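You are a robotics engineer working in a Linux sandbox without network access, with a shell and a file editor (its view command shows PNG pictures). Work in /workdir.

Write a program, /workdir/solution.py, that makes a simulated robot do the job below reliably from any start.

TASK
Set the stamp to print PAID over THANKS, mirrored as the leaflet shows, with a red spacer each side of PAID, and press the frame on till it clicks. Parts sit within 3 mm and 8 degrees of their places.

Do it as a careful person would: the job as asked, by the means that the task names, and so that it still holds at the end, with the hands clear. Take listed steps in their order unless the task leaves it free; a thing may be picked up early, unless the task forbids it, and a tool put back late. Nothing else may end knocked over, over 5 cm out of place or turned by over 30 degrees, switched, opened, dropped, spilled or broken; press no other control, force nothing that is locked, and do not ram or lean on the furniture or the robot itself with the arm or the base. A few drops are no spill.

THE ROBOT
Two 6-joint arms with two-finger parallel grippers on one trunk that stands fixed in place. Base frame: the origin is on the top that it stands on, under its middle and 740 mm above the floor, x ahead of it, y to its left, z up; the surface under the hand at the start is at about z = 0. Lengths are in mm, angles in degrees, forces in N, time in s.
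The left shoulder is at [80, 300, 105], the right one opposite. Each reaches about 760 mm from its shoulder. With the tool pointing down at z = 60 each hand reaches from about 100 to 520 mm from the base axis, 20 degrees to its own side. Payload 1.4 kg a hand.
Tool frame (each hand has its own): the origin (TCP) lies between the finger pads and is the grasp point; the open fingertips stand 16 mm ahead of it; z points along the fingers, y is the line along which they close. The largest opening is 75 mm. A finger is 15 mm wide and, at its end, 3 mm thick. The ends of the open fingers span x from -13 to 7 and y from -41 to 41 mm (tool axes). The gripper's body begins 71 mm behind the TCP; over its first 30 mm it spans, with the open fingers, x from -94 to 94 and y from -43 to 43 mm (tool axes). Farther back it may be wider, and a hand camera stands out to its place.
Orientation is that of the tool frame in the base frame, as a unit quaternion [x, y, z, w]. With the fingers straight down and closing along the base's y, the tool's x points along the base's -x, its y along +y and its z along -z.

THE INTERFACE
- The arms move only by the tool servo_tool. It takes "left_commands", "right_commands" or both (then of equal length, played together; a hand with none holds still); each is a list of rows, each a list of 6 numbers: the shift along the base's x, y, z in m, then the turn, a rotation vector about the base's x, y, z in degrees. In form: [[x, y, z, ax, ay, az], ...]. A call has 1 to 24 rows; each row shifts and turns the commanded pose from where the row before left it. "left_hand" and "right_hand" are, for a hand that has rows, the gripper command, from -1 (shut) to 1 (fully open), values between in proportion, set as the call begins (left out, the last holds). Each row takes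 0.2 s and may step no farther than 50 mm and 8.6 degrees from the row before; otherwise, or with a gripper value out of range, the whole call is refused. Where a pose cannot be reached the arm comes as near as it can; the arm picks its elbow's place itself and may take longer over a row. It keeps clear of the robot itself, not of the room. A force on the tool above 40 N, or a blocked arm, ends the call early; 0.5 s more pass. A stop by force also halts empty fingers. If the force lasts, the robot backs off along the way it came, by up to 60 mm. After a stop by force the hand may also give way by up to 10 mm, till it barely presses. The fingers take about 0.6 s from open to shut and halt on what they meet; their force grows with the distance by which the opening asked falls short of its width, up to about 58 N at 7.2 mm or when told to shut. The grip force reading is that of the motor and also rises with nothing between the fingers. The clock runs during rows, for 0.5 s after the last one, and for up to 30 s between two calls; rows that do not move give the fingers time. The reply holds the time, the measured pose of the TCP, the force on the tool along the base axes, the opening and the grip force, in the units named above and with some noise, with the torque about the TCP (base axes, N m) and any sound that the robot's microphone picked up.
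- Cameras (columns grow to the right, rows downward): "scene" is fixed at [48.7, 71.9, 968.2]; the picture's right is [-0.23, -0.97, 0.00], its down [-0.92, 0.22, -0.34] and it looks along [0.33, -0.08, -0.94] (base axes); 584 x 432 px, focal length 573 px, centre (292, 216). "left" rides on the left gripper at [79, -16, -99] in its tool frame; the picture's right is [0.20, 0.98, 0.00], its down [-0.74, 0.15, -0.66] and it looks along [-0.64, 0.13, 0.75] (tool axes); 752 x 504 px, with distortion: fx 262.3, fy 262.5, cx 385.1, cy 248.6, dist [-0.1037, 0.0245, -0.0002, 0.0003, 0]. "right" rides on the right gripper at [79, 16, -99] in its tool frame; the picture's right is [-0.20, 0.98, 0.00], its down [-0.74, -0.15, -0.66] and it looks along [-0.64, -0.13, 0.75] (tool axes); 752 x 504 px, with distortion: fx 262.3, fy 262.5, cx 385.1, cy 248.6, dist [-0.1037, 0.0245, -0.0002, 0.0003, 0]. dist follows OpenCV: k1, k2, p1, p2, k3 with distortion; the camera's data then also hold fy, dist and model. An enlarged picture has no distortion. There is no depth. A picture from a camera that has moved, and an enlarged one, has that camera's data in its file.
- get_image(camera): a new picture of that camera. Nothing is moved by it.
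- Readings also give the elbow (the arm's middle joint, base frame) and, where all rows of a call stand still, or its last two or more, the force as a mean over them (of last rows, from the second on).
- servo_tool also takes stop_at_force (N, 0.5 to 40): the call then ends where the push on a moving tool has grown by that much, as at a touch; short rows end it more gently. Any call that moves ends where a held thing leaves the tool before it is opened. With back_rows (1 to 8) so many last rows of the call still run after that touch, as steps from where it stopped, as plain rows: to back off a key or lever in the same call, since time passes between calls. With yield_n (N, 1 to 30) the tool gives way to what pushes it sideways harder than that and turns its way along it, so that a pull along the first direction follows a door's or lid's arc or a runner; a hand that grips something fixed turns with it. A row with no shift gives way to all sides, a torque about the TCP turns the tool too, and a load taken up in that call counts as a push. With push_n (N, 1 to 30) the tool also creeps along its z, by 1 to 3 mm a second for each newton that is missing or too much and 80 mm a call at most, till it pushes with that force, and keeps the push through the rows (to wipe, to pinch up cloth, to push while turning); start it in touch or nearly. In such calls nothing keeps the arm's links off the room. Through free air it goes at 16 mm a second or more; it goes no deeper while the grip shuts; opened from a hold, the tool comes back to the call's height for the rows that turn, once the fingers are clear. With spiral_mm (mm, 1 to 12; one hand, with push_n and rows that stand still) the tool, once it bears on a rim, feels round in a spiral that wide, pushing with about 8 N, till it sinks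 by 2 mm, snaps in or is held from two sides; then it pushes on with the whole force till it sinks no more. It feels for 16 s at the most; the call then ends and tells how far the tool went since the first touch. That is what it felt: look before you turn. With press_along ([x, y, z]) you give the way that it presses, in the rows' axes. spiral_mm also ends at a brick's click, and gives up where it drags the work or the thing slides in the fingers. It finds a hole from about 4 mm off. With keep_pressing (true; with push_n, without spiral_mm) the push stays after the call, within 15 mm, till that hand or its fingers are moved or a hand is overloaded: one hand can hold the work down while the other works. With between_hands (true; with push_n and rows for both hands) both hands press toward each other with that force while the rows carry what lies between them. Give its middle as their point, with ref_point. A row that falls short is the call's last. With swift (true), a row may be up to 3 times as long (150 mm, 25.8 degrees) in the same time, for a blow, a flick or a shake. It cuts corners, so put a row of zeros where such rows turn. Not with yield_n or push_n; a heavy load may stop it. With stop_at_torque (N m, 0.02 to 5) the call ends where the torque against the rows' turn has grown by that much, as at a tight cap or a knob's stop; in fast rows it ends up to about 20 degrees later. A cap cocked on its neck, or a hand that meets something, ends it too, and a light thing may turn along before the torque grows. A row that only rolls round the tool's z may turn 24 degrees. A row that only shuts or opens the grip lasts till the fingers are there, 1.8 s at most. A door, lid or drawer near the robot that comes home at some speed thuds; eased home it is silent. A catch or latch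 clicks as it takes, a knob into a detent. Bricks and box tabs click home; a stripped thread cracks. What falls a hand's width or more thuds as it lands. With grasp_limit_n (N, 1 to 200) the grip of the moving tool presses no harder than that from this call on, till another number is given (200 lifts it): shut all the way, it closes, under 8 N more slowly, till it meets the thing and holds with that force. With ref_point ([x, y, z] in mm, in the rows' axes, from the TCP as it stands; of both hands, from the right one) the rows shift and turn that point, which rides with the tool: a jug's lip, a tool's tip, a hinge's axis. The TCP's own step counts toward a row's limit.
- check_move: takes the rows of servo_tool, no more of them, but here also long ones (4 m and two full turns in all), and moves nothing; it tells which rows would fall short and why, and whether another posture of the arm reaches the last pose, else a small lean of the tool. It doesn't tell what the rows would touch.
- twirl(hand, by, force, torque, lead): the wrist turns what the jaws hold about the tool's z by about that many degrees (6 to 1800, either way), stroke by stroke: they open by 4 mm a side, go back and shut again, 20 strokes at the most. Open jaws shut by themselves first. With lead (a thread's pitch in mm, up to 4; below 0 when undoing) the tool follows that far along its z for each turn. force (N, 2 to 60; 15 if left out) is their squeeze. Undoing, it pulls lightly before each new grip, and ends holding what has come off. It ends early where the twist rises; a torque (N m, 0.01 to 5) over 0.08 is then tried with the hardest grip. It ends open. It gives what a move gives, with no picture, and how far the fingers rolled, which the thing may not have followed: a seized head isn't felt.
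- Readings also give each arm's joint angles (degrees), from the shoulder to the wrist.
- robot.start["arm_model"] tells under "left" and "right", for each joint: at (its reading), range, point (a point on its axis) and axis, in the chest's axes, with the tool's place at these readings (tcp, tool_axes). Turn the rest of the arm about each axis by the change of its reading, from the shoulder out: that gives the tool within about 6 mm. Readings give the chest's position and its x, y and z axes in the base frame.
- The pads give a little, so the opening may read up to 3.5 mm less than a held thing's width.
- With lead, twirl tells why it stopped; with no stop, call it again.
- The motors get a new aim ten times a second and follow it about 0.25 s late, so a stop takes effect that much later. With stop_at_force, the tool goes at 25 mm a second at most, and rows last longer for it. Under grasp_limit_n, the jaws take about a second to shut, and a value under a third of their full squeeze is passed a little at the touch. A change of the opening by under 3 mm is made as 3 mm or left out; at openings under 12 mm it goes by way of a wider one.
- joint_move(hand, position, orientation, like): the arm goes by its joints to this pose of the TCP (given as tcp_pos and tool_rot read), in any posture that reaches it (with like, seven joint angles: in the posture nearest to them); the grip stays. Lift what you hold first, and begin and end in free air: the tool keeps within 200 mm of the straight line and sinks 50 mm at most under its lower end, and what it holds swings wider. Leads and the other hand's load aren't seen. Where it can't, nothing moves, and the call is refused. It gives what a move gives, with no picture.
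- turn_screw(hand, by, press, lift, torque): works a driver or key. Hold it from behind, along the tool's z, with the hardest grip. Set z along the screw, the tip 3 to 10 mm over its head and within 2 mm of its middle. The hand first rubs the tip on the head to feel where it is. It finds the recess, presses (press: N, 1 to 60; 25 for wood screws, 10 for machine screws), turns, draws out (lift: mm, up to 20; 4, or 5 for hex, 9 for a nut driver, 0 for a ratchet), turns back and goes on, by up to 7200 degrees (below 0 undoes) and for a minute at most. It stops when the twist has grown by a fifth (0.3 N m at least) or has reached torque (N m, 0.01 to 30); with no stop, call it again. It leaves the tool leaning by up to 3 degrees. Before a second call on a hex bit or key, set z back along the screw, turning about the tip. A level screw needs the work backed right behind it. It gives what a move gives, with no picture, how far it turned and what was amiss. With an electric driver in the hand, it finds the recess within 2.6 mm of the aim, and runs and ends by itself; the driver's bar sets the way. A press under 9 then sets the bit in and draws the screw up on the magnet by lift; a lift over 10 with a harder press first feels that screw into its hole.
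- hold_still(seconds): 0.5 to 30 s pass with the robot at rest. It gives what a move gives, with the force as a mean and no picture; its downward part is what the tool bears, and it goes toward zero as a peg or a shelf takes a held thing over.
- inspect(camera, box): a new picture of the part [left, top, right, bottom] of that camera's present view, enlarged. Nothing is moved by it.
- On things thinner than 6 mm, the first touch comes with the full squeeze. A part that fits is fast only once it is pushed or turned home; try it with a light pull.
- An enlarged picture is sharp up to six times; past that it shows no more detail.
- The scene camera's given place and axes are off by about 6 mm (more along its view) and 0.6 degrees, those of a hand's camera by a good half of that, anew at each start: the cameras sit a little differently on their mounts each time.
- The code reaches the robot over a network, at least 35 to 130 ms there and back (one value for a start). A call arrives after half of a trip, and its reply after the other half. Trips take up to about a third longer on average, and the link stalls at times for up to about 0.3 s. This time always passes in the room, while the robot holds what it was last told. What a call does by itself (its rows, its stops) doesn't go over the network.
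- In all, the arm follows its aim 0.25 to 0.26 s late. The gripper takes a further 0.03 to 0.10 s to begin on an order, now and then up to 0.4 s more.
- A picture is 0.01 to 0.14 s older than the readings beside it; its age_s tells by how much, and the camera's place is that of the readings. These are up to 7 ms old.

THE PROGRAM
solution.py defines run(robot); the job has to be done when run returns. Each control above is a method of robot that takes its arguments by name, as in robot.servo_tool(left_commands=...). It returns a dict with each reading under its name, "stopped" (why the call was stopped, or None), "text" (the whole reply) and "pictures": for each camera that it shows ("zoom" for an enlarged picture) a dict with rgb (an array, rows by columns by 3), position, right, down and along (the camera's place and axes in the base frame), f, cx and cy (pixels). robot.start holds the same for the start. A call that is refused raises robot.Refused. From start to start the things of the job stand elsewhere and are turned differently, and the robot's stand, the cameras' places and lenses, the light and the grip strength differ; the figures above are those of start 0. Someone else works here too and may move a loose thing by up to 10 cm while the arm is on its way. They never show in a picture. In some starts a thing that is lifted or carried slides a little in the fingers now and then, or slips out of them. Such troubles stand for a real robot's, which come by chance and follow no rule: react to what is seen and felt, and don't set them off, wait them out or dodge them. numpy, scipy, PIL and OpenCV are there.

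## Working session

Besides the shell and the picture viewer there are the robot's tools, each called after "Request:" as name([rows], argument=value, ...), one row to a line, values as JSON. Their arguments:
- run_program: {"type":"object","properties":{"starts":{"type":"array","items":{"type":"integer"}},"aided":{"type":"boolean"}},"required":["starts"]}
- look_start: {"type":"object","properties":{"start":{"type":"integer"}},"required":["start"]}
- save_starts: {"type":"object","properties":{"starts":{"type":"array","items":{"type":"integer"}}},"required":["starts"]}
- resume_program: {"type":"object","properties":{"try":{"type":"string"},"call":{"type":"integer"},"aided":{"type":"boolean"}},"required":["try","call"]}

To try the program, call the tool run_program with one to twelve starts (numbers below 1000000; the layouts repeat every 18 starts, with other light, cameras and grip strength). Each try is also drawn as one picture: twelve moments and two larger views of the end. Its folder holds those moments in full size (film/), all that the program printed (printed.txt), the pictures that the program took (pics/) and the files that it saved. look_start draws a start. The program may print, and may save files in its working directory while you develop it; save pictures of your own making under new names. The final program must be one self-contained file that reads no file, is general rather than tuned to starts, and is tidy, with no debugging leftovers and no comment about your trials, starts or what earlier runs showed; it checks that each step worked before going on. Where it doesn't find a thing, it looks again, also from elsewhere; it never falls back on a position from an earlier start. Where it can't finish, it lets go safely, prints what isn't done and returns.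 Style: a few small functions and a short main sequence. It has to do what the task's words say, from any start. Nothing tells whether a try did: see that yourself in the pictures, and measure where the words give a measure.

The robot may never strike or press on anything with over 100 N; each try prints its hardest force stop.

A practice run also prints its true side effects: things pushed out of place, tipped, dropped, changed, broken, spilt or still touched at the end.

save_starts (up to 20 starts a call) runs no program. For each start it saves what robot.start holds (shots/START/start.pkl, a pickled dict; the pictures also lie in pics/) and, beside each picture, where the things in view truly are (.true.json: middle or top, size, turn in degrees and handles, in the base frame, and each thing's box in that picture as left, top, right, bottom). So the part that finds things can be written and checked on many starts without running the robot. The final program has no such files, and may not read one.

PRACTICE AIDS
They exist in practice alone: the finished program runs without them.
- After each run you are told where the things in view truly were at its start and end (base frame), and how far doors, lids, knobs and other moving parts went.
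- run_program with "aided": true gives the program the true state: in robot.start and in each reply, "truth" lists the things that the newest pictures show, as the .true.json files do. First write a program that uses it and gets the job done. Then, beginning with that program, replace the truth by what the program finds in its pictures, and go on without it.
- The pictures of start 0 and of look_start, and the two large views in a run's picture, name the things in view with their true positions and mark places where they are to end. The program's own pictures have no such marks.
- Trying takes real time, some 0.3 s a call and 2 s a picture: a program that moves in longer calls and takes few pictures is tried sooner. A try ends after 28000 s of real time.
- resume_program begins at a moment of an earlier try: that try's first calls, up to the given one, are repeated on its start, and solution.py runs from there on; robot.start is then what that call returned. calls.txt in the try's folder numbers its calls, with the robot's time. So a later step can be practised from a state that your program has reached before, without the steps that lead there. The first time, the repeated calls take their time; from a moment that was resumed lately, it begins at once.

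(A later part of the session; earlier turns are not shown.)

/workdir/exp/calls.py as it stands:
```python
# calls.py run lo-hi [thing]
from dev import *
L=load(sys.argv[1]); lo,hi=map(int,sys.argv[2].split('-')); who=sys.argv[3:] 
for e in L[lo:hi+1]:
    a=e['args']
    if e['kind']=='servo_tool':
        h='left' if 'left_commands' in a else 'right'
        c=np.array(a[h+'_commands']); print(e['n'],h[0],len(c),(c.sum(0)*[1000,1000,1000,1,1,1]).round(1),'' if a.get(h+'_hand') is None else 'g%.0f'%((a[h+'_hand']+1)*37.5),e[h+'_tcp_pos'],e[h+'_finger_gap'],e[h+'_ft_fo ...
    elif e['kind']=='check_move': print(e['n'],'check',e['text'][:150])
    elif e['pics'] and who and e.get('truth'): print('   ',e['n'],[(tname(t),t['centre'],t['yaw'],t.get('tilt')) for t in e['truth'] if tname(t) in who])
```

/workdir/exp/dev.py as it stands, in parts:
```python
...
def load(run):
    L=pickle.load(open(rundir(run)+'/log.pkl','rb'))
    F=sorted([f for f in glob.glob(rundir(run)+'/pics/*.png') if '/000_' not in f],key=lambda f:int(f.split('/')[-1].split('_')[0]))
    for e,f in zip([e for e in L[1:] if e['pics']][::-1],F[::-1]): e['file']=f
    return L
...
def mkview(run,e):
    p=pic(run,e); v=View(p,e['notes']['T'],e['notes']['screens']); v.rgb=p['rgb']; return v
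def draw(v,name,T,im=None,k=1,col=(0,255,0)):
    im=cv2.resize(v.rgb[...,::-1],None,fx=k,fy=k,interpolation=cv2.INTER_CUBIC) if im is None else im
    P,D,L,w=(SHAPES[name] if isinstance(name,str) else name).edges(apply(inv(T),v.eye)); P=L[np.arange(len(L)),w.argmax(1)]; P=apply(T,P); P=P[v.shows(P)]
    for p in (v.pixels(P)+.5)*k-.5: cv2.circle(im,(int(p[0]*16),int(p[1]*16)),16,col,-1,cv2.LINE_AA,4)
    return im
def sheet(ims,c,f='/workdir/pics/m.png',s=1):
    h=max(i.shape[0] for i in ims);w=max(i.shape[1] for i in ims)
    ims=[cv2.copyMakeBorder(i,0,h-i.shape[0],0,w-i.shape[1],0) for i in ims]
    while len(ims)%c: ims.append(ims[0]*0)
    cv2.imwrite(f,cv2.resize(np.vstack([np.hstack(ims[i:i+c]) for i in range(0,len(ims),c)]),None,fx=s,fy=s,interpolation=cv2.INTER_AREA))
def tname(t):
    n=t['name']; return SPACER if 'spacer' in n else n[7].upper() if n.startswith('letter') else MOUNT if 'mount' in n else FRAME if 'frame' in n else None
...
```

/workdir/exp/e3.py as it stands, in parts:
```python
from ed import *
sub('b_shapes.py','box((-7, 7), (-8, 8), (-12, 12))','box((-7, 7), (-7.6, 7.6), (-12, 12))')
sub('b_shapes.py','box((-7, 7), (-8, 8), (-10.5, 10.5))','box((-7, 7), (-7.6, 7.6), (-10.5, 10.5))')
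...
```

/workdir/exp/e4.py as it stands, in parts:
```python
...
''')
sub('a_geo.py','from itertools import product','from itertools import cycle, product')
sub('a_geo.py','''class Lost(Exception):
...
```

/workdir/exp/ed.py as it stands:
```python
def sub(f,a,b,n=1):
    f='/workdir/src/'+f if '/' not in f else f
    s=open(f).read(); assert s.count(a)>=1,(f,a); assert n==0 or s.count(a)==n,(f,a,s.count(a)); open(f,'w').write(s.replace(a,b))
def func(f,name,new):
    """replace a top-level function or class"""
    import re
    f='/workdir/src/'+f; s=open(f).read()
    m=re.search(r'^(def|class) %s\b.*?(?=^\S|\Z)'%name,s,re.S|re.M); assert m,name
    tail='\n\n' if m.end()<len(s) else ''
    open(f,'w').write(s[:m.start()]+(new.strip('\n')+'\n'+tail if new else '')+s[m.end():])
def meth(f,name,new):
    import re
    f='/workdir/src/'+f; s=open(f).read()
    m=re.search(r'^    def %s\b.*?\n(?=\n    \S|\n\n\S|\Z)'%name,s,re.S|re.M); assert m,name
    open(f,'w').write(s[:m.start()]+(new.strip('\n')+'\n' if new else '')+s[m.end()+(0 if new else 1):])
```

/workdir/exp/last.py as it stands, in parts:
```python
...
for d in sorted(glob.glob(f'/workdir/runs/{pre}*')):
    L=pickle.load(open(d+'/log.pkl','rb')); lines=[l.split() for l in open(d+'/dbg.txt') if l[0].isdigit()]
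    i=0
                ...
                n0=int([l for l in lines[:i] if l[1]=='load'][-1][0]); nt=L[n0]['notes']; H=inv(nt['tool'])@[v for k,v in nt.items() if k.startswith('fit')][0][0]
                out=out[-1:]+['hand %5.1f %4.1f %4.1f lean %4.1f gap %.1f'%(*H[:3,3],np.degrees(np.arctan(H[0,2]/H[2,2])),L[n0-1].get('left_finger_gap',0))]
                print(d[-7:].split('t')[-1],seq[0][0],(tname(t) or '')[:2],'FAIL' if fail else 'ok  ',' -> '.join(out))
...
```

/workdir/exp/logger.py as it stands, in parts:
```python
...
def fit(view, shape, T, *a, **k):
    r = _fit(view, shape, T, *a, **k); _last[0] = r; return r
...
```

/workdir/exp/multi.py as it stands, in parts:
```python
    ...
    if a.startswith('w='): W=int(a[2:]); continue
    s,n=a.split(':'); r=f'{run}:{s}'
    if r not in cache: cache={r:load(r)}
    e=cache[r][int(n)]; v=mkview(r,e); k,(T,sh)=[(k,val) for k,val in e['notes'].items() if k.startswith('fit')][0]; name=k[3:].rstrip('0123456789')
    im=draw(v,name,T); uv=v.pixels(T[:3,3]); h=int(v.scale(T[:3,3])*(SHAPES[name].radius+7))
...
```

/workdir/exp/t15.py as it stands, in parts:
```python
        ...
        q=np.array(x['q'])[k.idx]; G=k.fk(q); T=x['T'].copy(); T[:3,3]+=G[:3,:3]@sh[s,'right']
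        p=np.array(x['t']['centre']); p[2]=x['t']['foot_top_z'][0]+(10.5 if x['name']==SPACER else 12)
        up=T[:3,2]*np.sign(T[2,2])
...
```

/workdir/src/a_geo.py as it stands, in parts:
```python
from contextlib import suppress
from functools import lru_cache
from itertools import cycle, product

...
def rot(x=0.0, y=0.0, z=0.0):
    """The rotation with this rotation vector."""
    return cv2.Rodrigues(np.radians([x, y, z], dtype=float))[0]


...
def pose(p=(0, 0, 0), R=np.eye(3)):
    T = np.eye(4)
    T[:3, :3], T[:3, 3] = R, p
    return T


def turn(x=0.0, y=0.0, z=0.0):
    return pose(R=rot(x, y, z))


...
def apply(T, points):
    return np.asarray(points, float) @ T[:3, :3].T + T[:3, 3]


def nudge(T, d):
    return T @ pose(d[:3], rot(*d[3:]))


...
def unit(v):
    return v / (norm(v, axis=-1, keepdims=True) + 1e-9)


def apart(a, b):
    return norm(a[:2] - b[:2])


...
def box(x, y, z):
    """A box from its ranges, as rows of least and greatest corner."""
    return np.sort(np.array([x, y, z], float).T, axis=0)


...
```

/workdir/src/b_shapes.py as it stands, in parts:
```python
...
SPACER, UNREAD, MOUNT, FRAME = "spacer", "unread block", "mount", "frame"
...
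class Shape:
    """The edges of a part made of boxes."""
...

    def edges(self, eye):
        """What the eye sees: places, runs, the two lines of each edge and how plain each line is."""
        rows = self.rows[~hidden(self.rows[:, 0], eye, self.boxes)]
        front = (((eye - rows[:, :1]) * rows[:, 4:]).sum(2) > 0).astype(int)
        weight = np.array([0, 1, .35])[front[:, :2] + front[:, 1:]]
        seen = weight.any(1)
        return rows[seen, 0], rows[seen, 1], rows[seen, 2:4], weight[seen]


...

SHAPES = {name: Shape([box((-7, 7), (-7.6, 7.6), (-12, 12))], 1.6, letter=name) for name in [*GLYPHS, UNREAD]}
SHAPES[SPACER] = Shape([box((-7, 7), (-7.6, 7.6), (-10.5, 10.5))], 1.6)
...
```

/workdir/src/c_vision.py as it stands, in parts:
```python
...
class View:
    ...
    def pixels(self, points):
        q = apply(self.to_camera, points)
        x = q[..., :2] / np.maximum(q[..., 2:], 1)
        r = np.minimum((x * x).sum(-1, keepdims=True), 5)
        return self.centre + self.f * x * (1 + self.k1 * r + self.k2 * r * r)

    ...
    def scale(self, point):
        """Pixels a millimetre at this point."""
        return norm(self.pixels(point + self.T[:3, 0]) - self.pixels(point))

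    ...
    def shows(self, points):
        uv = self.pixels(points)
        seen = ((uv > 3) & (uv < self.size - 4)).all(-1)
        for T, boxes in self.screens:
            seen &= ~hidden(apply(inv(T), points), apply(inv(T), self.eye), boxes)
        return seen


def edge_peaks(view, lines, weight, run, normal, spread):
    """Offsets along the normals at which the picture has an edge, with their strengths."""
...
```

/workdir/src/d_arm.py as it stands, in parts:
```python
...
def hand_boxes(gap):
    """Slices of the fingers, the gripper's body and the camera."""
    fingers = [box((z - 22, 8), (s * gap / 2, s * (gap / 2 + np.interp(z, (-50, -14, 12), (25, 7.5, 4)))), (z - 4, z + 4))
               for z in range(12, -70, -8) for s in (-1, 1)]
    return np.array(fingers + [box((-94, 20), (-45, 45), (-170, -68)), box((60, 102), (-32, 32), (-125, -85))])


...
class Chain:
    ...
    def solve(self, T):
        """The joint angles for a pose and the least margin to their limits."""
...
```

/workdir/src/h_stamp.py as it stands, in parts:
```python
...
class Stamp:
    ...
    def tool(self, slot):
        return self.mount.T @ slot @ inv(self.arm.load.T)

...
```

View /workdir/pics/m.png

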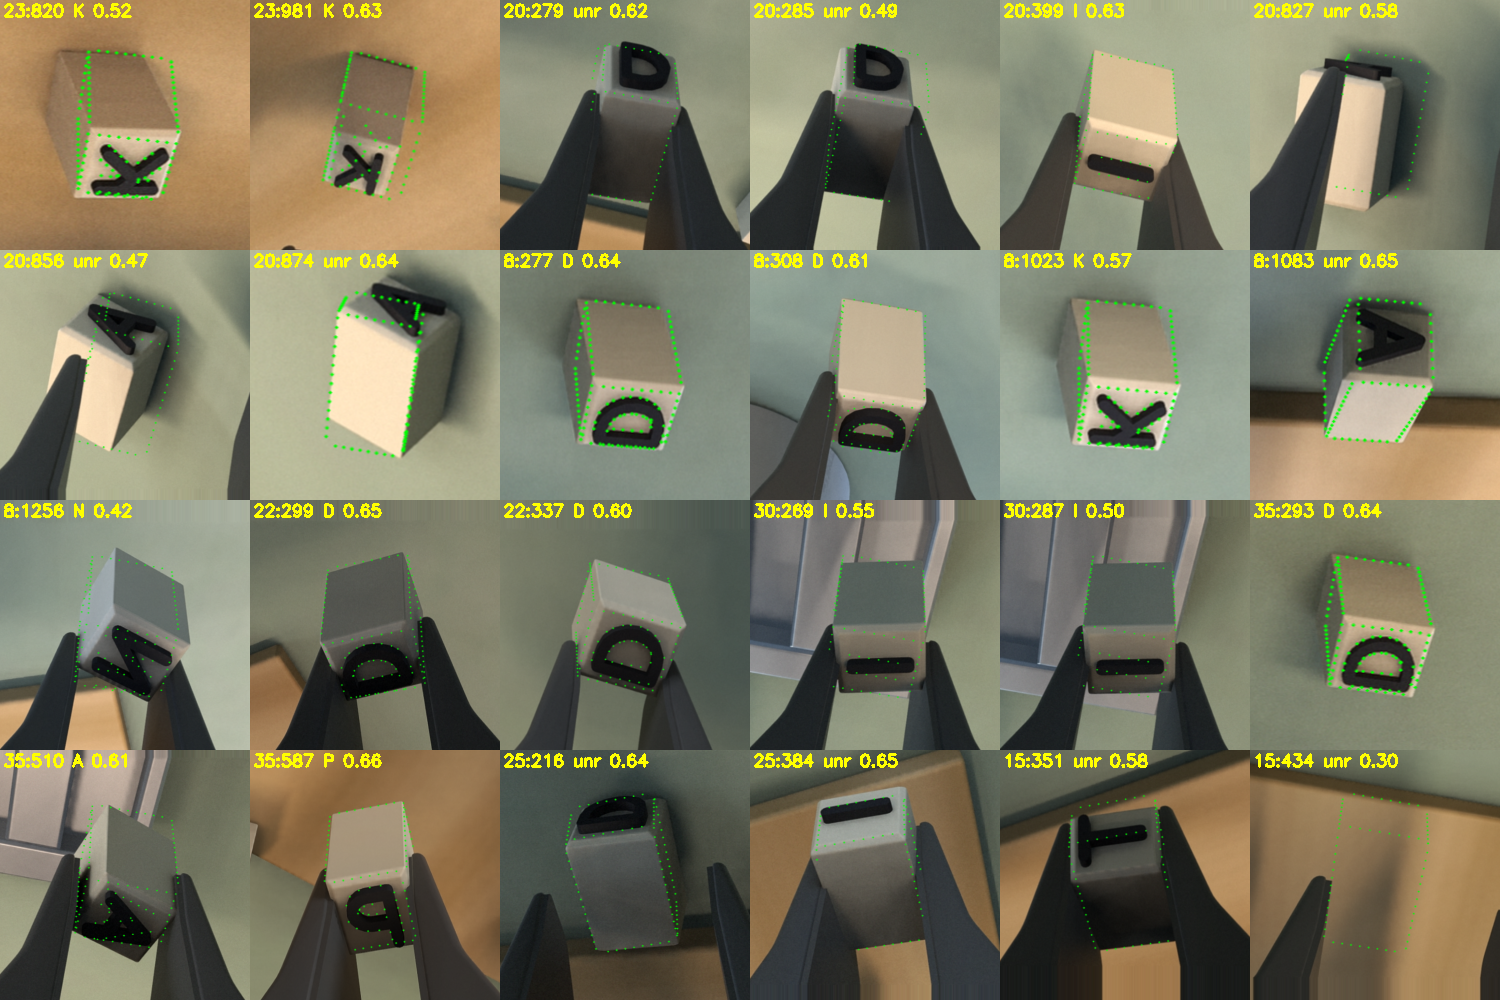

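```bash
cd /workdir/exp; cat > raw.py <<'E'
from dev import *
run=sys.argv[1]; ims=[]; cache={}; W=500
for a in sys.argv[2:]:
    s,n=a.split(':'); r=f'{run}:{s}'
    if r not in cache: cache={r:load(r)}
    e=cache[r][int(n)]; v=mkview(r,e); k,(T,sh)=[(k,val) for k,val in e['notes'].items() if k.startswith('fit')][0]; name=k[3:].rstrip('0123456789')
    im=np.ascontiguousarray(v.rgb[...,::-1]); uv=v.pixels(T[:3,3]); h=int(v.scale(T[:3,3])*(SHAPES[name].radius+2))
    im=cv2.resize(cv2.getRectSubPix(im,(2*h,2*h),tuple(map(float,uv))),(W,W),interpolation=cv2.INTER_CUBIC)
    im=(255*(im/255.)**.75).astype('u1'); cv2.putText(im,a,(3,16),0,.55,(0,255,255),2); ims.append(im)
sheet(ims,3)
E
python raw.py 23 20:827 20:856 20:399 25:384 27:483 8:1256
```

```text
(no output)
```

View /workdir/pics/m.png

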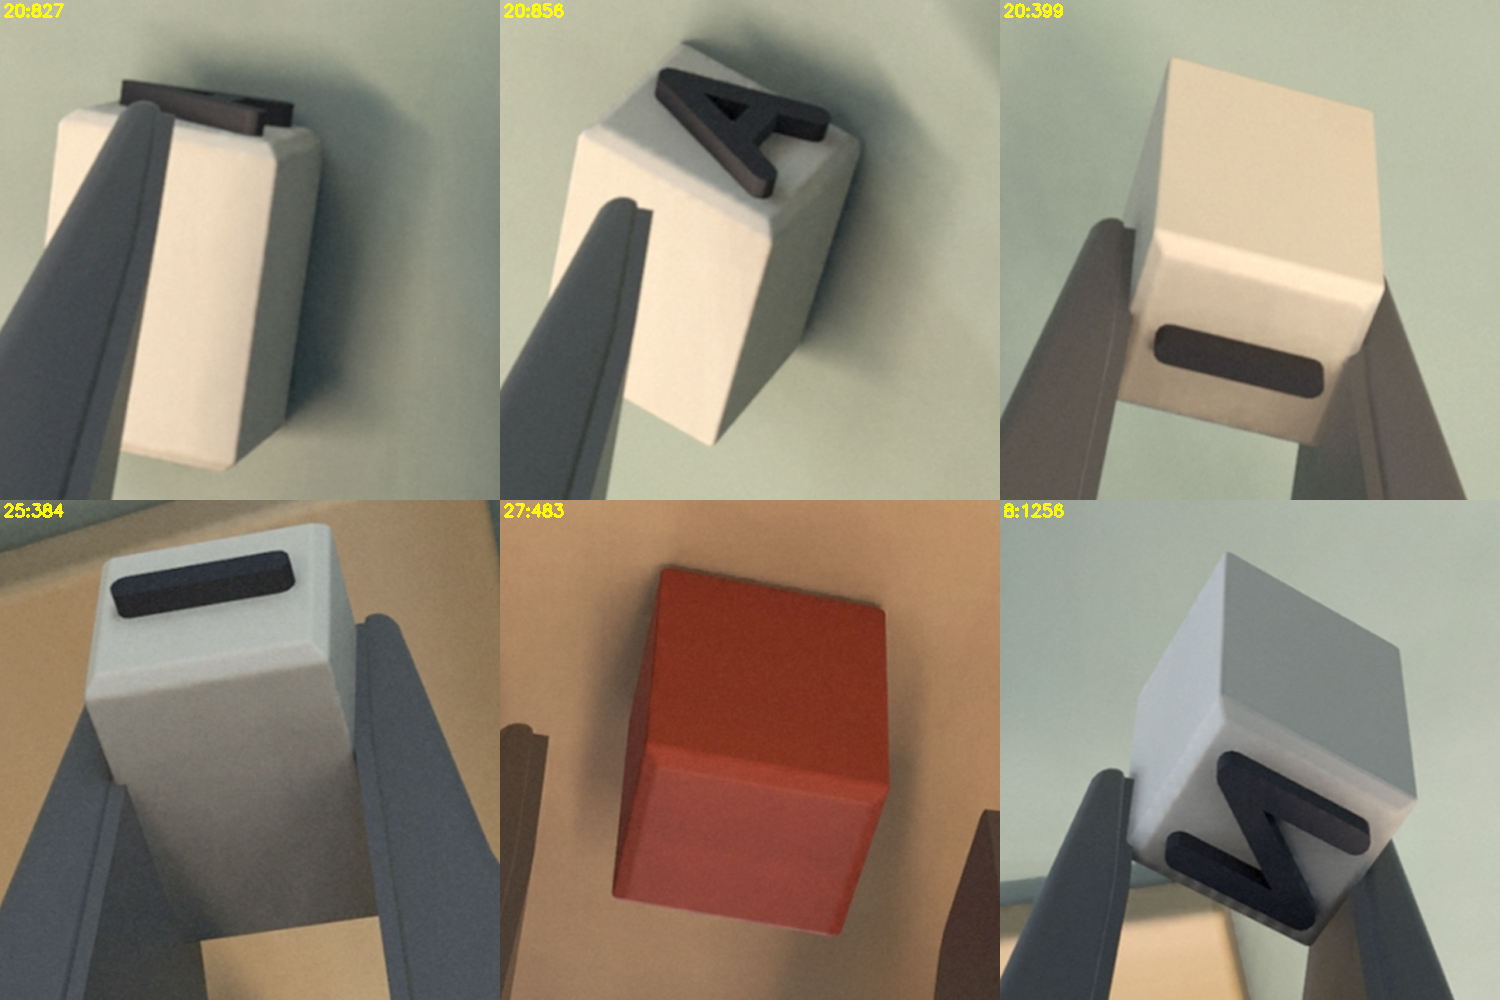

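```bash
cd /workdir/exp; cat > harvest.py <<'E'
# collect block fits of a batch into a light list
from dev import *
out=[]
for d in sorted(glob.glob(f'/workdir/runs/{sys.argv[1]}*')):
    run=d.split('/')[-1].replace('_start',':'); L=load(run); gap={'left':75,'right':75}; rd_=None
    loads={int(l.split()[0]) for l in open(d+'/dbg.txt') if l[0].isdigit() and l.split()[1]=='load'}
    for e in L:
        for h in gap:
            if h+'_finger_gap' in e: gap[h]=e[h+'_finger_gap']
        nt=e.get('notes',{})
        if 'T' not in nt: continue
        fs=[(k[3:].rstrip('0123456789'),v) for k,v in nt.items() if k.startswith('fit')]
        if fs and fs[0][0] not in (MOUNT,FRAME):
            kind='hand' if e['n'] in loads else 'spot' if 'spot' in nt else 'take'
            out.append(dict(run=run,n=e['n'],kind=kind,name=fs[0][0],T=fs[0][1][0],share=fs[0][1][1],gap=gap[nt['arm']],e={k:e[k] for k in('pics','file','notes','truth')}))
pickle.dump(out,open(f'/workdir/pics/fits{sys.argv[1]}.pkl','wb')); print(len(out))
E
python harvest.py 023; cat > bundle.py <<'E'
from dev import *
D=pickle.load(open('/workdir/pics/fits023.pkl','rb')); rng=np.random.default_rng(0)
print({tname(t):t['size'] for t in D[0]['e']['truth']})
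def mk(name,a,b,c,bev): return Shape([box((-a,a),(-b,b),(-c,c))],1.6,bev,letter=name)
def terms(v,sh,T):
    points,runs,lines,weight=sh.edges(apply(inv(T),v.eye)); seen=v.shows(apply(T,points)); points,runs,lines,weight=points[seen],runs[seen],lines[seen],weight[seen]
    uv=v.pixels(apply(T,points)); run=v.pixels(apply(T,points+runs))-uv; normal=unit(run[:,::-1]*[-1,1]); spread=max(.2*v.scale(T[:3,3]),.6)
    places,strength=edge_peaks(v,apply(T,lines),weight,run,normal,spread)
    w=strength*np.exp(-.5*(places/spread)**2); aim=(w*places).sum(1)/(w.sum(1)+1e-9); found=w.sum(1)/(w.sum(1)+.15)
    dn=lambda P:((v.pixels(apply(T,P))-uv)*normal).sum(1)
    J=[((v.pixels(apply(nudge(T,e/100),points))-uv)*normal).sum(1)*100 for e in np.eye(6)]
    g=points[:,2]>12.2; hb=sh.size/2; dom=lines[np.arange(len(lines)),weight.argmax(1)]
    S=[dn(points+.01*(~g)[:,None]*points*Y/hb[1])*100, dn(points+.01*np.where(g,1,points[:,2]/hb[2])[:,None]*Z)*100, dn(points+.01*(~g)[:,None]*(dom-points))*100]
    if g.any(): S+=[dn(points+.01*g[:,None]*points*X/4)*100,dn(points+.01*g[:,None]*points*Y/5)*100,dn(points+.01*g[:,None]*Z)*100]
    else: S+=[0*aim]*3
    return np.array(J).T,np.array(S).T,aim,found*weight.max(1)*norm(run,axis=1)/norm(run,axis=1).mean()/spread**2
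for label,sel in (('spacer take',lambda d:d['name']==SPACER and d['kind']=='take'),('spacer hand',lambda d:d['name']==SPACER and d['kind']=='hand'),('letter take',lambda d:len(d['name'])==1 and d['kind']=='take'),('letter hand',lambda d:len(d['name'])==1 and d['kind']=='hand'),('unread take',lambda d:d['name']==UNREAD and d['kind']=='take')):
    C=[d for d in D if sel(d) and d['share']>.8]; C=[C[i] for i in rng.permutation(len(C))[:40]]; V=[mkview(d['run'],d['e']) for d in C]; Ts=[d['T'] for d in C]
    b,c,bev=7.8,10.5 if 'spacer' in label else 12,1.
    for it in range(4):
        H=np.eye(6)*1e-3; G=np.zeros(6); shs=[]
        for i,(d,v) in enumerate(zip(C,V)):
            sh=mk(d['name'],7,b,c,bev); Ts[i],s=fit(v,sh,Ts[i],(.4,.25,.15,.15),(30,30,30,20,20,20)); shs.append(s)
            J,S,r,w=terms(v,sh,Ts[i]); P=np.linalg.solve(J.T@(J*w[:,None])+1e-4*np.eye(6),J.T*w); Sr=S-J@P@S; rr=r-J@P@r
            H+=Sr.T@(Sr*w[:,None]); G+=Sr.T@(w*rr)
        x=np.linalg.solve(H,G); b+=x[0]; c+=x[1]; bev+=x[2]*bev
        print(label,len(C),'b %.2f c %.2f bev %.2f'%(b,c,bev),'glyph',x[3:],'sd',np.sqrt(np.diag(inv(H))),'share %.3f'%np.mean(shs))
E
python bundle.py
```

```text
2515
{'mount': [108.0, 58.0, 35.0], 'spacer': [14.0, 16.0, 21.0], 'P': [14.0, 16.0, 26.0], 'A': [14.0, 16.0, 26.0], 'I': [14.0, 16.0, 26.0], 'D': [14.0, 16.0, 26.0], 'T': [14.0, 16.0, 26.0], 'H': [14.0, 16.0, 26.0], 'N': [14.0, 16.0, 26.0], 'K': [14.0, 16.0, 26.0], 'S': [14.0, 16.0, 26.0], 'frame': [108.0, 58.0, 9.0], 'L': [14.0, 16.0, 26.0], None: [250.0, 300.0, 8.0]}
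spacer take 40 b 8.04 c 10.34 bev 0.52 glyph [0. 0. 0.] sd [ 0.03  0.11  0.06 31.62 31.62 31.62] share 0.936
spacer take 40 b 8.09 c 10.16 bev 0.33 glyph [0. 0. 0.] sd [ 0.04  0.09  0.12 31.62 31.62 31.62] share 0.954
spacer take 40 b 8.16 c 10.11 bev 0.17 glyph [0. 0. 0.] sd [ 0.04  0.09  0.19 31.62 31.62 31.62] share 0.963
spacer take 40 b 8.14 c 9.99 bev 0.10 glyph [0. 0. 0.] sd [ 0.04  0.09  0.36 31.62 31.62 31.62] share 0.970
spacer hand 40 b 7.64 c 10.44 bev 1.12 glyph [0. 0. 0.] sd [ 0.05  0.1   0.08 31.62 31.62 31.62] share 0.944
spacer hand 40 b 7.54 c 10.38 bev 1.23 glyph [0. 0. 0.] sd [ 0.04  0.1   0.06 31.62 31.62 31.62] share 0.950
spacer hand 40 b 7.47 c 10.35 bev 1.33 glyph [0. 0. 0.] sd [ 0.04  0.1   0.06 31.62 31.62 31.62] share 0.948
spacer hand 40 b 7.45 c 10.42 bev 1.41 glyph [0. 0. 0.] sd [ 0.04  0.1   0.05 31.62 31.62 31.62] share 0.950
letter take 40 b 7.99 c 12.03 bev 0.98 glyph [-0.01  0.   -0.09] sd [0.02 0.06 0.03 0.01 0.02 0.03] share 0.921
letter take 40 b 8.02 c 12.02 bev 0.96 glyph [-0.    0.01 -0.06] sd [0.02 0.06 0.03 0.01 0.02 0.02] share 0.944
letter take 40 b 8.03 c 12.00 bev 0.95 glyph [-0.    0.01 -0.06] sd [0.02 0.06 0.03 0.01 0.02 0.02] share 0.944
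letter take 40 b 8.03 c 11.98 bev 0.94 glyph [-0.    0.01 -0.08] sd [0.02 0.06 0.03 0.01 0.02 0.02] share 0.943
letter hand 40 b 7.70 c 12.17 bev 1.08 glyph [-0.02 -0.19 -0.02] sd [0.05 0.1  0.06 0.03 0.04 0.02] share 0.912
letter hand 40 b 7.54 c 12.07 bev 1.24 glyph [-0.09 -0.25  0.11] sd [0.05 0.1  0.05 0.03 0.04 0.02] share 0.912
letter hand 40 b 7.31 c 11.73 bev 1.49 glyph [-0.17 -0.33 -0.03] sd [0.04 0.09 0.04 0.03 0.03 0.02] share 0.893
letter hand 40 b 7.15 c 11.51 bev 1.63 glyph [-0.24 -0.29 -0.17] sd [0.03 0.09 0.03 0.03 0.03 0.03] share 0.842
unread take 40 b 7.80 c 11.99 bev 0.98 glyph [0. 0. 0.] sd [ 0.02  0.02  0.03 31.62 31.62 31.62] share 0.894
unread take 40 b 7.81 c 11.99 bev 0.97 glyph [0. 0. 0.] sd [ 0.01  0.02  0.03 31.62 31.62 31.62] share 0.896
unread take 40 b 7.82 c 12.00 bev 0.95 glyph [0. 0. 0.] sd [ 0.01  0.02  0.03 31.62 31.62 31.62] share 0.894
unread take 40 b 7.82 c 12.00 bev 0.93 glyph [0. 0. 0.] sd [ 0.01  0.02  0.03 31.62 31.62 31.62] share 0.897
```

```bash
cd /workdir/exp; python - <<'E'
from ed import *
sub('b_shapes.py','(-7.6, 7.6)','(-8, 8)',2)
E
cat > handset.py <<'E'
# in-hand pictures with the true place of the block in the tool's axes (through the mount)
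from dev import *
out=[]
for d in sorted(glob.glob('/workdir/runs/023*')+glob.glob('/workdir/runs/019*')):
    run=d.split('/')[-1].replace('_start',':'); L=load(run); lines=[l.split() for l in open(d+'/dbg.txt') if l[0].isdigit()]
    for i,l in enumerate(lines[:-1]):
        if l[1]=='load' and lines[i+1][1]=='align':
            e=L[int(l[0])]; nt=e['notes']; k,(T,sh)=[(k,v) for k,v in nt.items() if k.startswith('fit')][0]; name=k[3:].rstrip('0123456789')
            if name==FRAME: continue
            H=inv(nt['tool'])@T; P=[]; tilts=[]
            for m in lines[i+1:]:
                if m[1]!='align': break
                f=L[int(m[0])]; fn=f['notes']; M=[v for k,v in fn.items() if k.startswith('fit')][0][0]
                mt=[t for t in f['truth'] if tname(t)==MOUNT][0]; Mt=pose([*mt['centre'][:2],35],rot(z=mt['yaw']))
                if Mt[:3,0]@M[:3,0]<0: Mt=Mt@turn(z=180)
                est=apply(inv(M)@fn['tool'],H[:3,3]); B=[(apply(inv(Mt),t['centre']),t) for t in f['truth'] if tname(t)==name]
                if not B: continue
                p,t=min(B,key=lambda b:norm(b[0]-est))
                if norm(p-est)>14: continue
                R=(inv(fn['tool'])@M); zt=np.mean(t['foot_top_z'])-35; p[2]=(2*p[2]+zt)/3-(name!=SPACER)
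                P.append(apply(R,p)); tilts.append((R[:3,2],min(t['tilt'],180-t['tilt']),(t['yaw']-mt['yaw']+90)%180-90))
            if P:
                n=e['n']
                while 'left_finger_gap' not in L[n]: n-=1
                out.append(dict(run=run,n=e['n'],name=name,H=H,share=sh,true=np.mean(P,0),tilts=tilts,gap=L[n]['left_finger_gap'],e={k:e[k] for k in('pics','file','notes')}))
pickle.dump(out,open('/workdir/pics/hand.pkl','wb')); print(len(out))
E
python handset.py; cat > handeval.py <<'E'
from dev import *
D=pickle.load(open('/workdir/pics/hand.pkl','rb')); D=[d for d in D if abs(d['tilts'][-1][2])<5]
res={}
def variant(v,d,tool,dg,b):
    sh=Shape([box((-7,7),(-b,b),(-1,1)*np.array(10.5 if d['name']==SPACER else 12))],1.6,letter=d['name'])
    v.screens=[(tool,hand_boxes(round(d['gap']+dg,1))[:-1])]
    T=tool@d['H']
    for _ in range(2): T,s=fit(v,sh,T,(.6,.4,.25,.15),(3,3,3,.1,6,.1))
    return inv(tool)@T,s
for d in D:
    v=mkview(d['run'],d['e']); tool=d['e']['notes']['tool']
    for key in ((2,7.6),(2,8),(0,8),(-1,8),(-2,8)):
        H,s=variant(v,d,tool,*key); up,tilt,_=d['tilts'][-1]
        res.setdefault((key,d['name']==SPACER),[]).append([*(H[:3,3]-d['true']),np.degrees(np.arccos(abs(H[:3,2]@up)))-tilt,s])
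for k,r in sorted(res.items(),key=lambda x:x[0][1]): r=np.array(r); print(k,len(r),'median',np.median(r,0),'mad',1.48*np.median(abs(r-np.median(r,0)),0),'p90',np.percentile(abs(r),90,0))
E
python handeval.py
```

```text
145
((2, 7.6), False) 93 median [-0.47 -0.14  0.23 -0.65  0.89] mad [0.63 0.42 0.62 0.52 0.03] p90 [1.35 0.72 1.15 1.84 0.91]
((2, 8), False) 93 median [-1.16 -0.05  1.12 -0.68  0.84] mad [0.82 0.39 0.97 0.59 0.03] p90 [2.25 0.84 2.68 1.82 0.88]
((0, 8), False) 93 median [-1.03 -0.08  0.99 -0.64  0.85] mad [0.81 0.38 0.93 0.53 0.03] p90 [2.26 0.85 2.6  1.88 0.89]
((-1, 8), False) 93 median [-1.1  -0.07  1.07 -0.65  0.85] mad [0.78 0.38 1.   0.59 0.04] p90 [2.35 0.87 2.8  1.83 0.89]
((-2, 8), False) 93 median [-1.11 -0.06  1.07 -0.64  0.85] mad [0.86 0.38 0.92 0.58 0.03] p90 [2.43 0.91 2.85 1.83 0.89]
((2, 7.6), True) 44 median [-0.79 -0.11  0.66 -1.08  0.95] mad [0.82 0.33 0.56 1.18 0.02] p90 [2.18 0.6  2.09 2.51 0.96]
((2, 8), True) 44 median [-1.6  -0.1   1.57 -1.03  0.85] mad [1.07 0.48 0.91 1.14 0.05] p90 [3.25 0.66 4.7  2.98 0.92]
((0, 8), True) 44 median [-1.73  0.09  1.89 -1.03  0.85] mad [0.91 0.42 0.89 0.91 0.04] p90 [3.29 0.63 4.79 2.76 0.92]
((-1, 8), True) 44 median [-1.84  0.13  1.98 -0.99  0.86] mad [0.87 0.35 0.93 1.09 0.04] p90 [3.32 0.58 4.78 2.76 0.93]
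((-2, 8), True) 44 median [-1.97  0.13  2.22 -1.21  0.86] mad [0.77 0.34 0.97 1.03 0.04] p90 [3.32 0.65 4.78 2.77 0.93]
```

```bash
cd /workdir/exp; python - <<'E'
from ed import *
sub('b_shapes.py','''    def edges(self, eye):''','''    def scaled(self, factors):
        shape = copy(self)
        shape.boxes, shape.rows = self.boxes * factors, self.rows * factors
        return shape

    def edges(self, eye):''')
sub('a_geo.py','from contextlib import suppress\n','from contextlib import suppress\nfrom copy import copy\n')
E
cat > handeval.py <<'E'
from dev import *
D=pickle.load(open('/workdir/pics/hand.pkl','rb')); D=[d for d in D if abs(d['tilts'][-1][2])<5]
res={}
def variant(v,d,tool,c,bulge):
    f=(d['gap']+c)/16; sh=SHAPES[d['name']].scaled((1+bulge*(1-f),f,1+bulge*(1-f)))
    T=tool@d['H']
    for _ in range(2): T,s=fit(v,sh,T,(.6,.4,.25,.15),(3,3,3,.1,6,.1))
    return inv(tool)@T,s
for d in D:
    v=mkview(d['run'],d['e']); tool=d['e']['notes']['tool']
    for key in ((.6,0),(.9,0),(1.2,0),(1.5,0),(1.0,.25),(1.0,.5)):
        H,s=variant(v,d,tool,*key); up,tilt,_=d['tilts'][-1]
        res.setdefault((key,d['name']==SPACER),[]).append([*(H[:3,3]-d['true']),np.degrees(np.arccos(abs(H[:3,2]@up)))-tilt,s])
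for k,r in sorted(res.items(),key=lambda x:x[0][1]): r=np.array(r); print(k,len(r),'median',np.median(r,0),'mad',1.48*np.median(abs(r-np.median(r,0)),0),'p90',np.percentile(abs(r),90,0))
print(np.percentile([d['gap'] for d in D],[0,5,25,50,75,95,100]))
E
python handeval.py
```

```text
((0.6, 0), False) 93 median [ 0.13 -0.24 -0.75 -0.27  0.85] mad [0.78 0.5  0.77 0.85 0.04] p90 [1.78 0.91 2.35 1.76 0.9 ]
((0.9, 0), False) 93 median [-0.08 -0.21 -0.31 -0.47  0.89] mad [0.68 0.49 0.67 0.72 0.03] p90 [1.31 0.81 1.57 1.64 0.92]
((1.2, 0), False) 93 median [-0.64 -0.13  0.51 -0.64  0.9 ] mad [0.7  0.41 0.55 0.59 0.02] p90 [1.57 0.76 1.33 1.82 0.93]
((1.5, 0), False) 93 median [-1.03 -0.04  0.91 -0.62  0.89] mad [0.71 0.37 0.63 0.41 0.03] p90 [1.94 0.72 1.84 1.85 0.93]
((1.0, 0.25), False) 93 median [-0.94 -0.01  0.96 -0.38  0.88] mad [0.64 0.48 0.6  0.76 0.03] p90 [1.84 0.7  1.83 1.77 0.92]
((1.0, 0.5), False) 93 median [-1.69  0.18  2.09 -0.26  0.85] mad [0.67 0.48 0.76 0.82 0.04] p90 [2.76 0.78 3.   1.74 0.91]
((0.6, 0), True) 44 median [ 0.05 -0.28 -0.23 -0.88  0.85] mad [1.05 0.42 1.06 1.19 0.05] p90 [2.95 0.88 4.44 2.14 0.92]
((0.9, 0), True) 44 median [-0.33 -0.2   0.14 -0.94  0.92] mad [0.76 0.29 0.7  1.28 0.04] p90 [2.47 0.73 3.18 2.75 0.96]
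((1.2, 0), True) 44 median [-0.87 -0.09  0.91 -1.05  0.93] mad [0.63 0.31 0.55 1.15 0.04] p90 [2.37 0.7  2.22 3.2  0.97]
((1.5, 0), True) 44 median [-1.52  0.05  1.69 -1.18  0.94] mad [0.7  0.26 0.6  1.01 0.02] p90 [2.56 0.68 3.75 4.19 0.95]
((1.0, 0.25), True) 44 median [-1.3   0.01  1.52 -0.76  0.9 ] mad [0.84 0.35 0.69 1.26 0.05] p90 [3.25 0.72 3.29 2.16 0.94]
((1.0, 0.5), True) 44 median [-2.18  0.28  2.69 -0.45  0.84] mad [1.55 0.72 1.37 1.36 0.05] p90 [4.32 0.97 5.63 2.25 0.92]
[13.7 13.9 14.  14.1 14.2 14.3 14.5]
```

```bash
cd /workdir/exp; for s in 21 6 19 15; do echo == $s; grep -E "things|take" ../runs/023_start$s/dbg.txt | cut -c1-420 | head -9; done; python calls.py 23:21 200-214 | cut -c1-250;  python calls.py 23:6 276-293 | cut -c1-250; cat st.py
```

```text
== 21
108 things I[280, -340, 15] H[338, -319, 23] L[360, -228, 21] P[335, -187, 24] N[447, -309, 20] None[240, -490, 16] spacer[496, -326, 19] spacer[407, -47, 5]* A[499, -107, 18] E[305, -168, 19] S[166, -83, 14] mount[328, 22, 36] None[387, -59, 16] frame[479, -207, 18] K[386, -217, 24] A[419, -259, 22] D[123, -328, 11] T[61, -133, 20] None[265, 57, 16] None[87, -27, 16] None[32, -15, 16] None[116, 417, 16] None[107, 46
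121 take right spacer 507.9 -314.6  16.9 | 1.0
169 take left spacer 182.8  24.6  25.6 | 1.0
== 6
100 things K[367, -176, 24] N[322, -5, 22] P[379, 34, 19] frame[499, -122, 10] unread block[320, 63, 14]* E[313, -56, 23] spacer[388, -20, 25] A[499, -45, 25] spacer[393, -145, 32] A[416, -188, 23] D[211, -165, 23] L[372, -140, 23] I[104, -82, 17] S[145, -209, 16] unread block[190, 25, 26]* I[16, 0, 5] None[61, -6, 16] mount[265, 200, 35]
114 take right spacer 379.5 -23.8  28.7 | 1.0
159 take left spacer 165.2 104.3  14.3 | 1.0
203 take right D 217.8 -160.9  21.2 | 1.0
244 take left D 163.0  81.6  14.3 | 1.0
== 19
107 things L[360, -240, 21] H[382, -327, 21] A[356, -183, 23] spacer[308, -125, 23] frame[488, -284, 4] E[299, -170, 22] unread block[499, -107, 7]* K[442, -120, 18] spacer[479, -108, 9] P[402, -214, 18] A[410, -322, 19] I[247, -128, 29] D[293, -216, 29] unread block[296, -356, 19]* S[158, -220, 16] None[269, 87, 16] unread block[347, -42, 12]* mount[298, 65, 37] unread block[54, -28, -6]* None[8, -28, 16]
125 take right spacer 319.0 -139.3  29.5 | 1.0
170 take left spacer 135.0  15.8  25.2 | 1.0
217 take right D 285.3 -215.6  19.5 | 1.0
262 take left D 134.9  18.9  22.7 | 1.0
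316 take right I 249.0 -127.6  22.8 | 1.0
359 take left I 147.9  12.6  16.1 | 1.0
406 take right A 363.4 -182.1  22.0 | 1.0
448 take left A 137.9  14.0  21.0 | 1.0
== 15
97 things I[297, -258, 11] E[304, -84, 22] A[304, -17, 23] unread block[191, -31, 13]* S[155, -23, 12] unread block[363, 42, 13]* L[365, -125, 25] N[433, -25, 22] H[466, -70, 22] spacer[467, 12, 18] frame[508, -160, 14] A[422, -221, 26] spacer[334, -142, 22] D[22, -175, 15] K[230, 19, 24] None[-26, -41, 16] mount[343, 143, 35]
109 take left spacer 455.6  18.0  20.9 | 1.0
243 take right D  34.9 -170.8  14.8 | 1.0
306 take left D  39.4 -162.7  19.6 | 1.0
338 take right unread block 187.6 -32.2  20.2 | -0.0
382 take left unread block 156.2  79.5  19.4 | -0.0
423 take left T 253.3 292.5  12.1 | 1.0
427 take left unread block 375.3  45.4  17.8 | -0.0
447 take left N 422.2 -26.6  22.0 | 1.0
200 l 5 [0. 0. 0. 0. 0. 0.] g23 [300.7, 57.1, 59.4] 23.1 [0.5, 0.1, 0.4]  
201 l 3 [ 0.  0. 45.  0. -0. -0.]  [297.2, 59.9, 100.7] 23.1 [0.9, -0.4, -0.4]  
202 check every row is in reach
203 l 9 [ 73.7 -39.2   2.2  -4.8 -14.1  -0.5] g75 [368.2, 19.7, 106.8] 74.9 [-0.5, 0.9, -0.4]  
205 check every row is in reach
206 l 17 [-105.3  334.8   18.8   -1.2   14.8   29.7]  [267.6, 354.3, 124.7] 74.9 [0.3, 0.3, 0.1]  
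207 check every row is in reach
208 l 17 [  85.9 -300.5  -14.6    3.9    0.7   30.3] g75 [351.5, 53.5, 111.0] 74.9 [0.2, 0.3, -0.3]  
211 check every row is in reach
212 l 16 [ 18.7 -36.5 -10.7  -4.5 -13.1 -59.8] g75 [369.0, 17.7, 101.1] 74.9 [-1.2, 1.2, 0.1]  
214 check every row is in reach
277 l 1 [-2.   2.1  0.   0.   0.  -0. ]  [258.7, 226.2, 53.4] 14.3 [1.4, -1.8, 0.8]  
279 l 5 [0. 0. 0. 0. 0. 0.] g23 [256.1, 228.1, 53.1] 23.1 [0.8, 0.2, 0.5]  
280 l 3 [ 0.  0. 45.  0.  0. -0.]  [252.4, 230.7, 96.6] 23.1 [-0.6, -0.9, -0.2]  
281 check every row is in reach
282 l 9 [ 36.7 -59.    3.2   1.2  -0.2   0.2] g75 [290.8, 172.0, 103.3] 74.9 [0.2, -0.6, -0.6]  
284 check every row is in reach
285 l 6 [-4.3 14.4  6.5 -0.1  0.6 19.8] g75 [288.0, 186.1, 107.1] 74.9 [0.4, 0.4, -0.5]  
288 check every row is in reach
289 l 6 [ -0.3 -15.6  -6.   -0.6  -0.3 -19.2] g75 [286.0, 171.6, 103.0] 74.9 [1.4, 0.1, 0.4]  
291 check every row is in reach
292 l 11 [-23.1 182.8  22.2   1.   -0.3  60.5]  [263.7, 352.6, 123.5] 74.9 [0.1, 0.0, -0.7]  
293 check every row is in reach
from dev import *
class Fake:
    def __init__(s,start): s.start=start
    def check_move(s,**k): return {'text':'ok'}
def restore(run,i=0):
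    L=load(run); st=[e['notes']['state'] for e in L if 'state' in e.get('notes',{})][i]
    start=pickle.load(open(f'/workdir/shots/{int(run.split(":")[1])%18}/start.pkl','rb')); r=Fake(start)
    arms={n:Arm(r,n) for n in ('left','right')}
    for n,(tilts,j,rdg,gap) in st['arms'].items(): a=arms[n]; a.tilts,a.joints,a.reading,a.gap=tilts,j,rdg,gap
    b=Bench(); b.things=[Thing(n,T) for n,T in st['things']]; sh=TABLE.shape[:2]
    b.ground=np.unpackbits(st['ground'])[:sh[0]*sh[1]].reshape(sh)>0; b.step=np.unpackbits(st['step'])[:sh[0]*sh[1]].reshape(sh)>0
    return b,arms,st
def picture(b,extra=()):
    h=b.heights(16); free=room(~b.step&~b.solid()&(h==0)); im=np.zeros(h.shape+(3,),'u1'); im[b.ground]=(90,90,90); im[b.solid()]=(60,0,60); im[h>0]+=np.array((0,0,120),'u1'); im[b.step]=(0,255,255); im[free>22]=(0,160,0)
    for p in extra: im[cells(p)]=255
    im=cv2.resize(im[::-1,::-1],None,fx=2,fy=2,interpolation=0); H,W=h.shape
    for t in b.things:
        i,j=cells(t.place); cv2.putText(im,str(t.name)[:2],(int(2*(W-j))-8,int(2*(H-i))+5),0,.5,(255,255,255),1)
    return im[300:900,250:1050]
if __name__=='__main__':
    b,arms,st=restore(sys.argv[1]); thing=b.things[st['thing']]; arm=arms[st['arm']]; left=arms['left']
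    heights=b.heights(3,thing)
    op=[g for g in grips(thing) if fits(arm,g,28,heights,thing.foot)]; print(len(op))
    for g in op[:3]: print(len(list(staging(b,arm,left,in_hand(thing,g),[Z],st['slot'],thing))))
    cv2.imwrite('/workdir/pics/m.png',picture(b))
```

```bash
cd /workdir/exp; cat > ghosts.py <<'E'
# spots whose result matches no true thing
from dev import *
ims=[]
for d in sorted(glob.glob(f'/workdir/runs/{sys.argv[1]}*')):
    run=d.split('/')[-1].replace('_start',':'); L=load(run); cnt=[0,0,0]
    for e in L:
        nt=e.get('notes',{})
        if 'spot' not in nt: continue
        kind,p=nt['spot']; k,(T,sh)=[(k,v) for k,v in nt.items() if k.startswith('fit')][0]; name=k[3:].rstrip('0123456789')
        tr=[(apart(np.array(t['centre']),T[:3,3]),tname(t)) for t in e['truth'] if tname(t)]; dist,tn=min(tr,default=(999,None))
        cnt[0]+=1; cls='miss' if sh==0 and dist<28 else 'none' if sh==0 else 'ghost' if not any(dd<28 and (n==name or name==UNREAD and len(n)==1) for dd,n in tr) else None
        if cls==sys.argv[2]:
            cnt[1]+=1
            if cnt[1]<=int(sys.argv[3]):
                v=mkview(run,e); im=draw(v,name,T) if sh else np.ascontiguousarray(v.rgb[...,::-1]); uv=v.pixels(p); cv2.circle(im,tuple(map(int,uv)),6,(0,0,255),2); h=int(v.scale(p)*(SHAPES[name].radius+14))
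                im=cv2.resize(cv2.getRectSubPix(im,(2*h,2*h),tuple(map(float,uv))),(190,190),interpolation=cv2.INTER_AREA)
                cv2.putText(im,f'{run[4:]}:{e["n"]} {name[:3]} {sh:.2f}',(3,14),0,.5,(0,255,255),2); cv2.putText(im,'%d %d'%tuple(p[:2]),(3,184),0,.5,(0,255,255),2); ims.append(im)
    print(run,cnt[:2],end='; ')
sheet(ims[:48],8)
E
python ghosts.py 023 ghost 4; cp ../pics/m.png ../pics/g1.png; python ghosts.py 023 none 4; cp ../pics/m.png ../pics/g2.png;  python ghosts.py 023 miss 4
```

```text
023:15 [244, 7]; 023:19 [105, 4]; 023:20 [93, 5]; 023:21 [53, 1]; 023:22 [149, 5]; 023:23 [297, 10]; 023:25 [261, 13]; 023:27 [231, 11]; 023:30 [94, 1]; 023:35 [184, 9]; 023:6 [48, 3]; 023:8 [140, 4]; 023:15 [244, 33]; 023:19 [105, 21]; 023:20 [93, 24]; 023:21 [53, 18]; 023:22 [149, 31]; 023:23 [297, 76]; 023:25 [261, 73]; 023:27 [231, 27]; 023:30 [94, 12]; 023:35 [184, 31]; 023:6 [48, 2]; 023:8 [140, 14]; 023:15 [244, 0]; 023:19 [105, 3]; 023:20 [93, 1]; 023:21 [53, 1]; 023:22 [149, 0]; 023:23 [297, 21]; 023:25 [261, 10]; 023:27 [231, 21]; 023:30 [94, 1]; 023:35 [184, 8]; 023:6 [48, 0]; 023:8 [140, 9]; 
```

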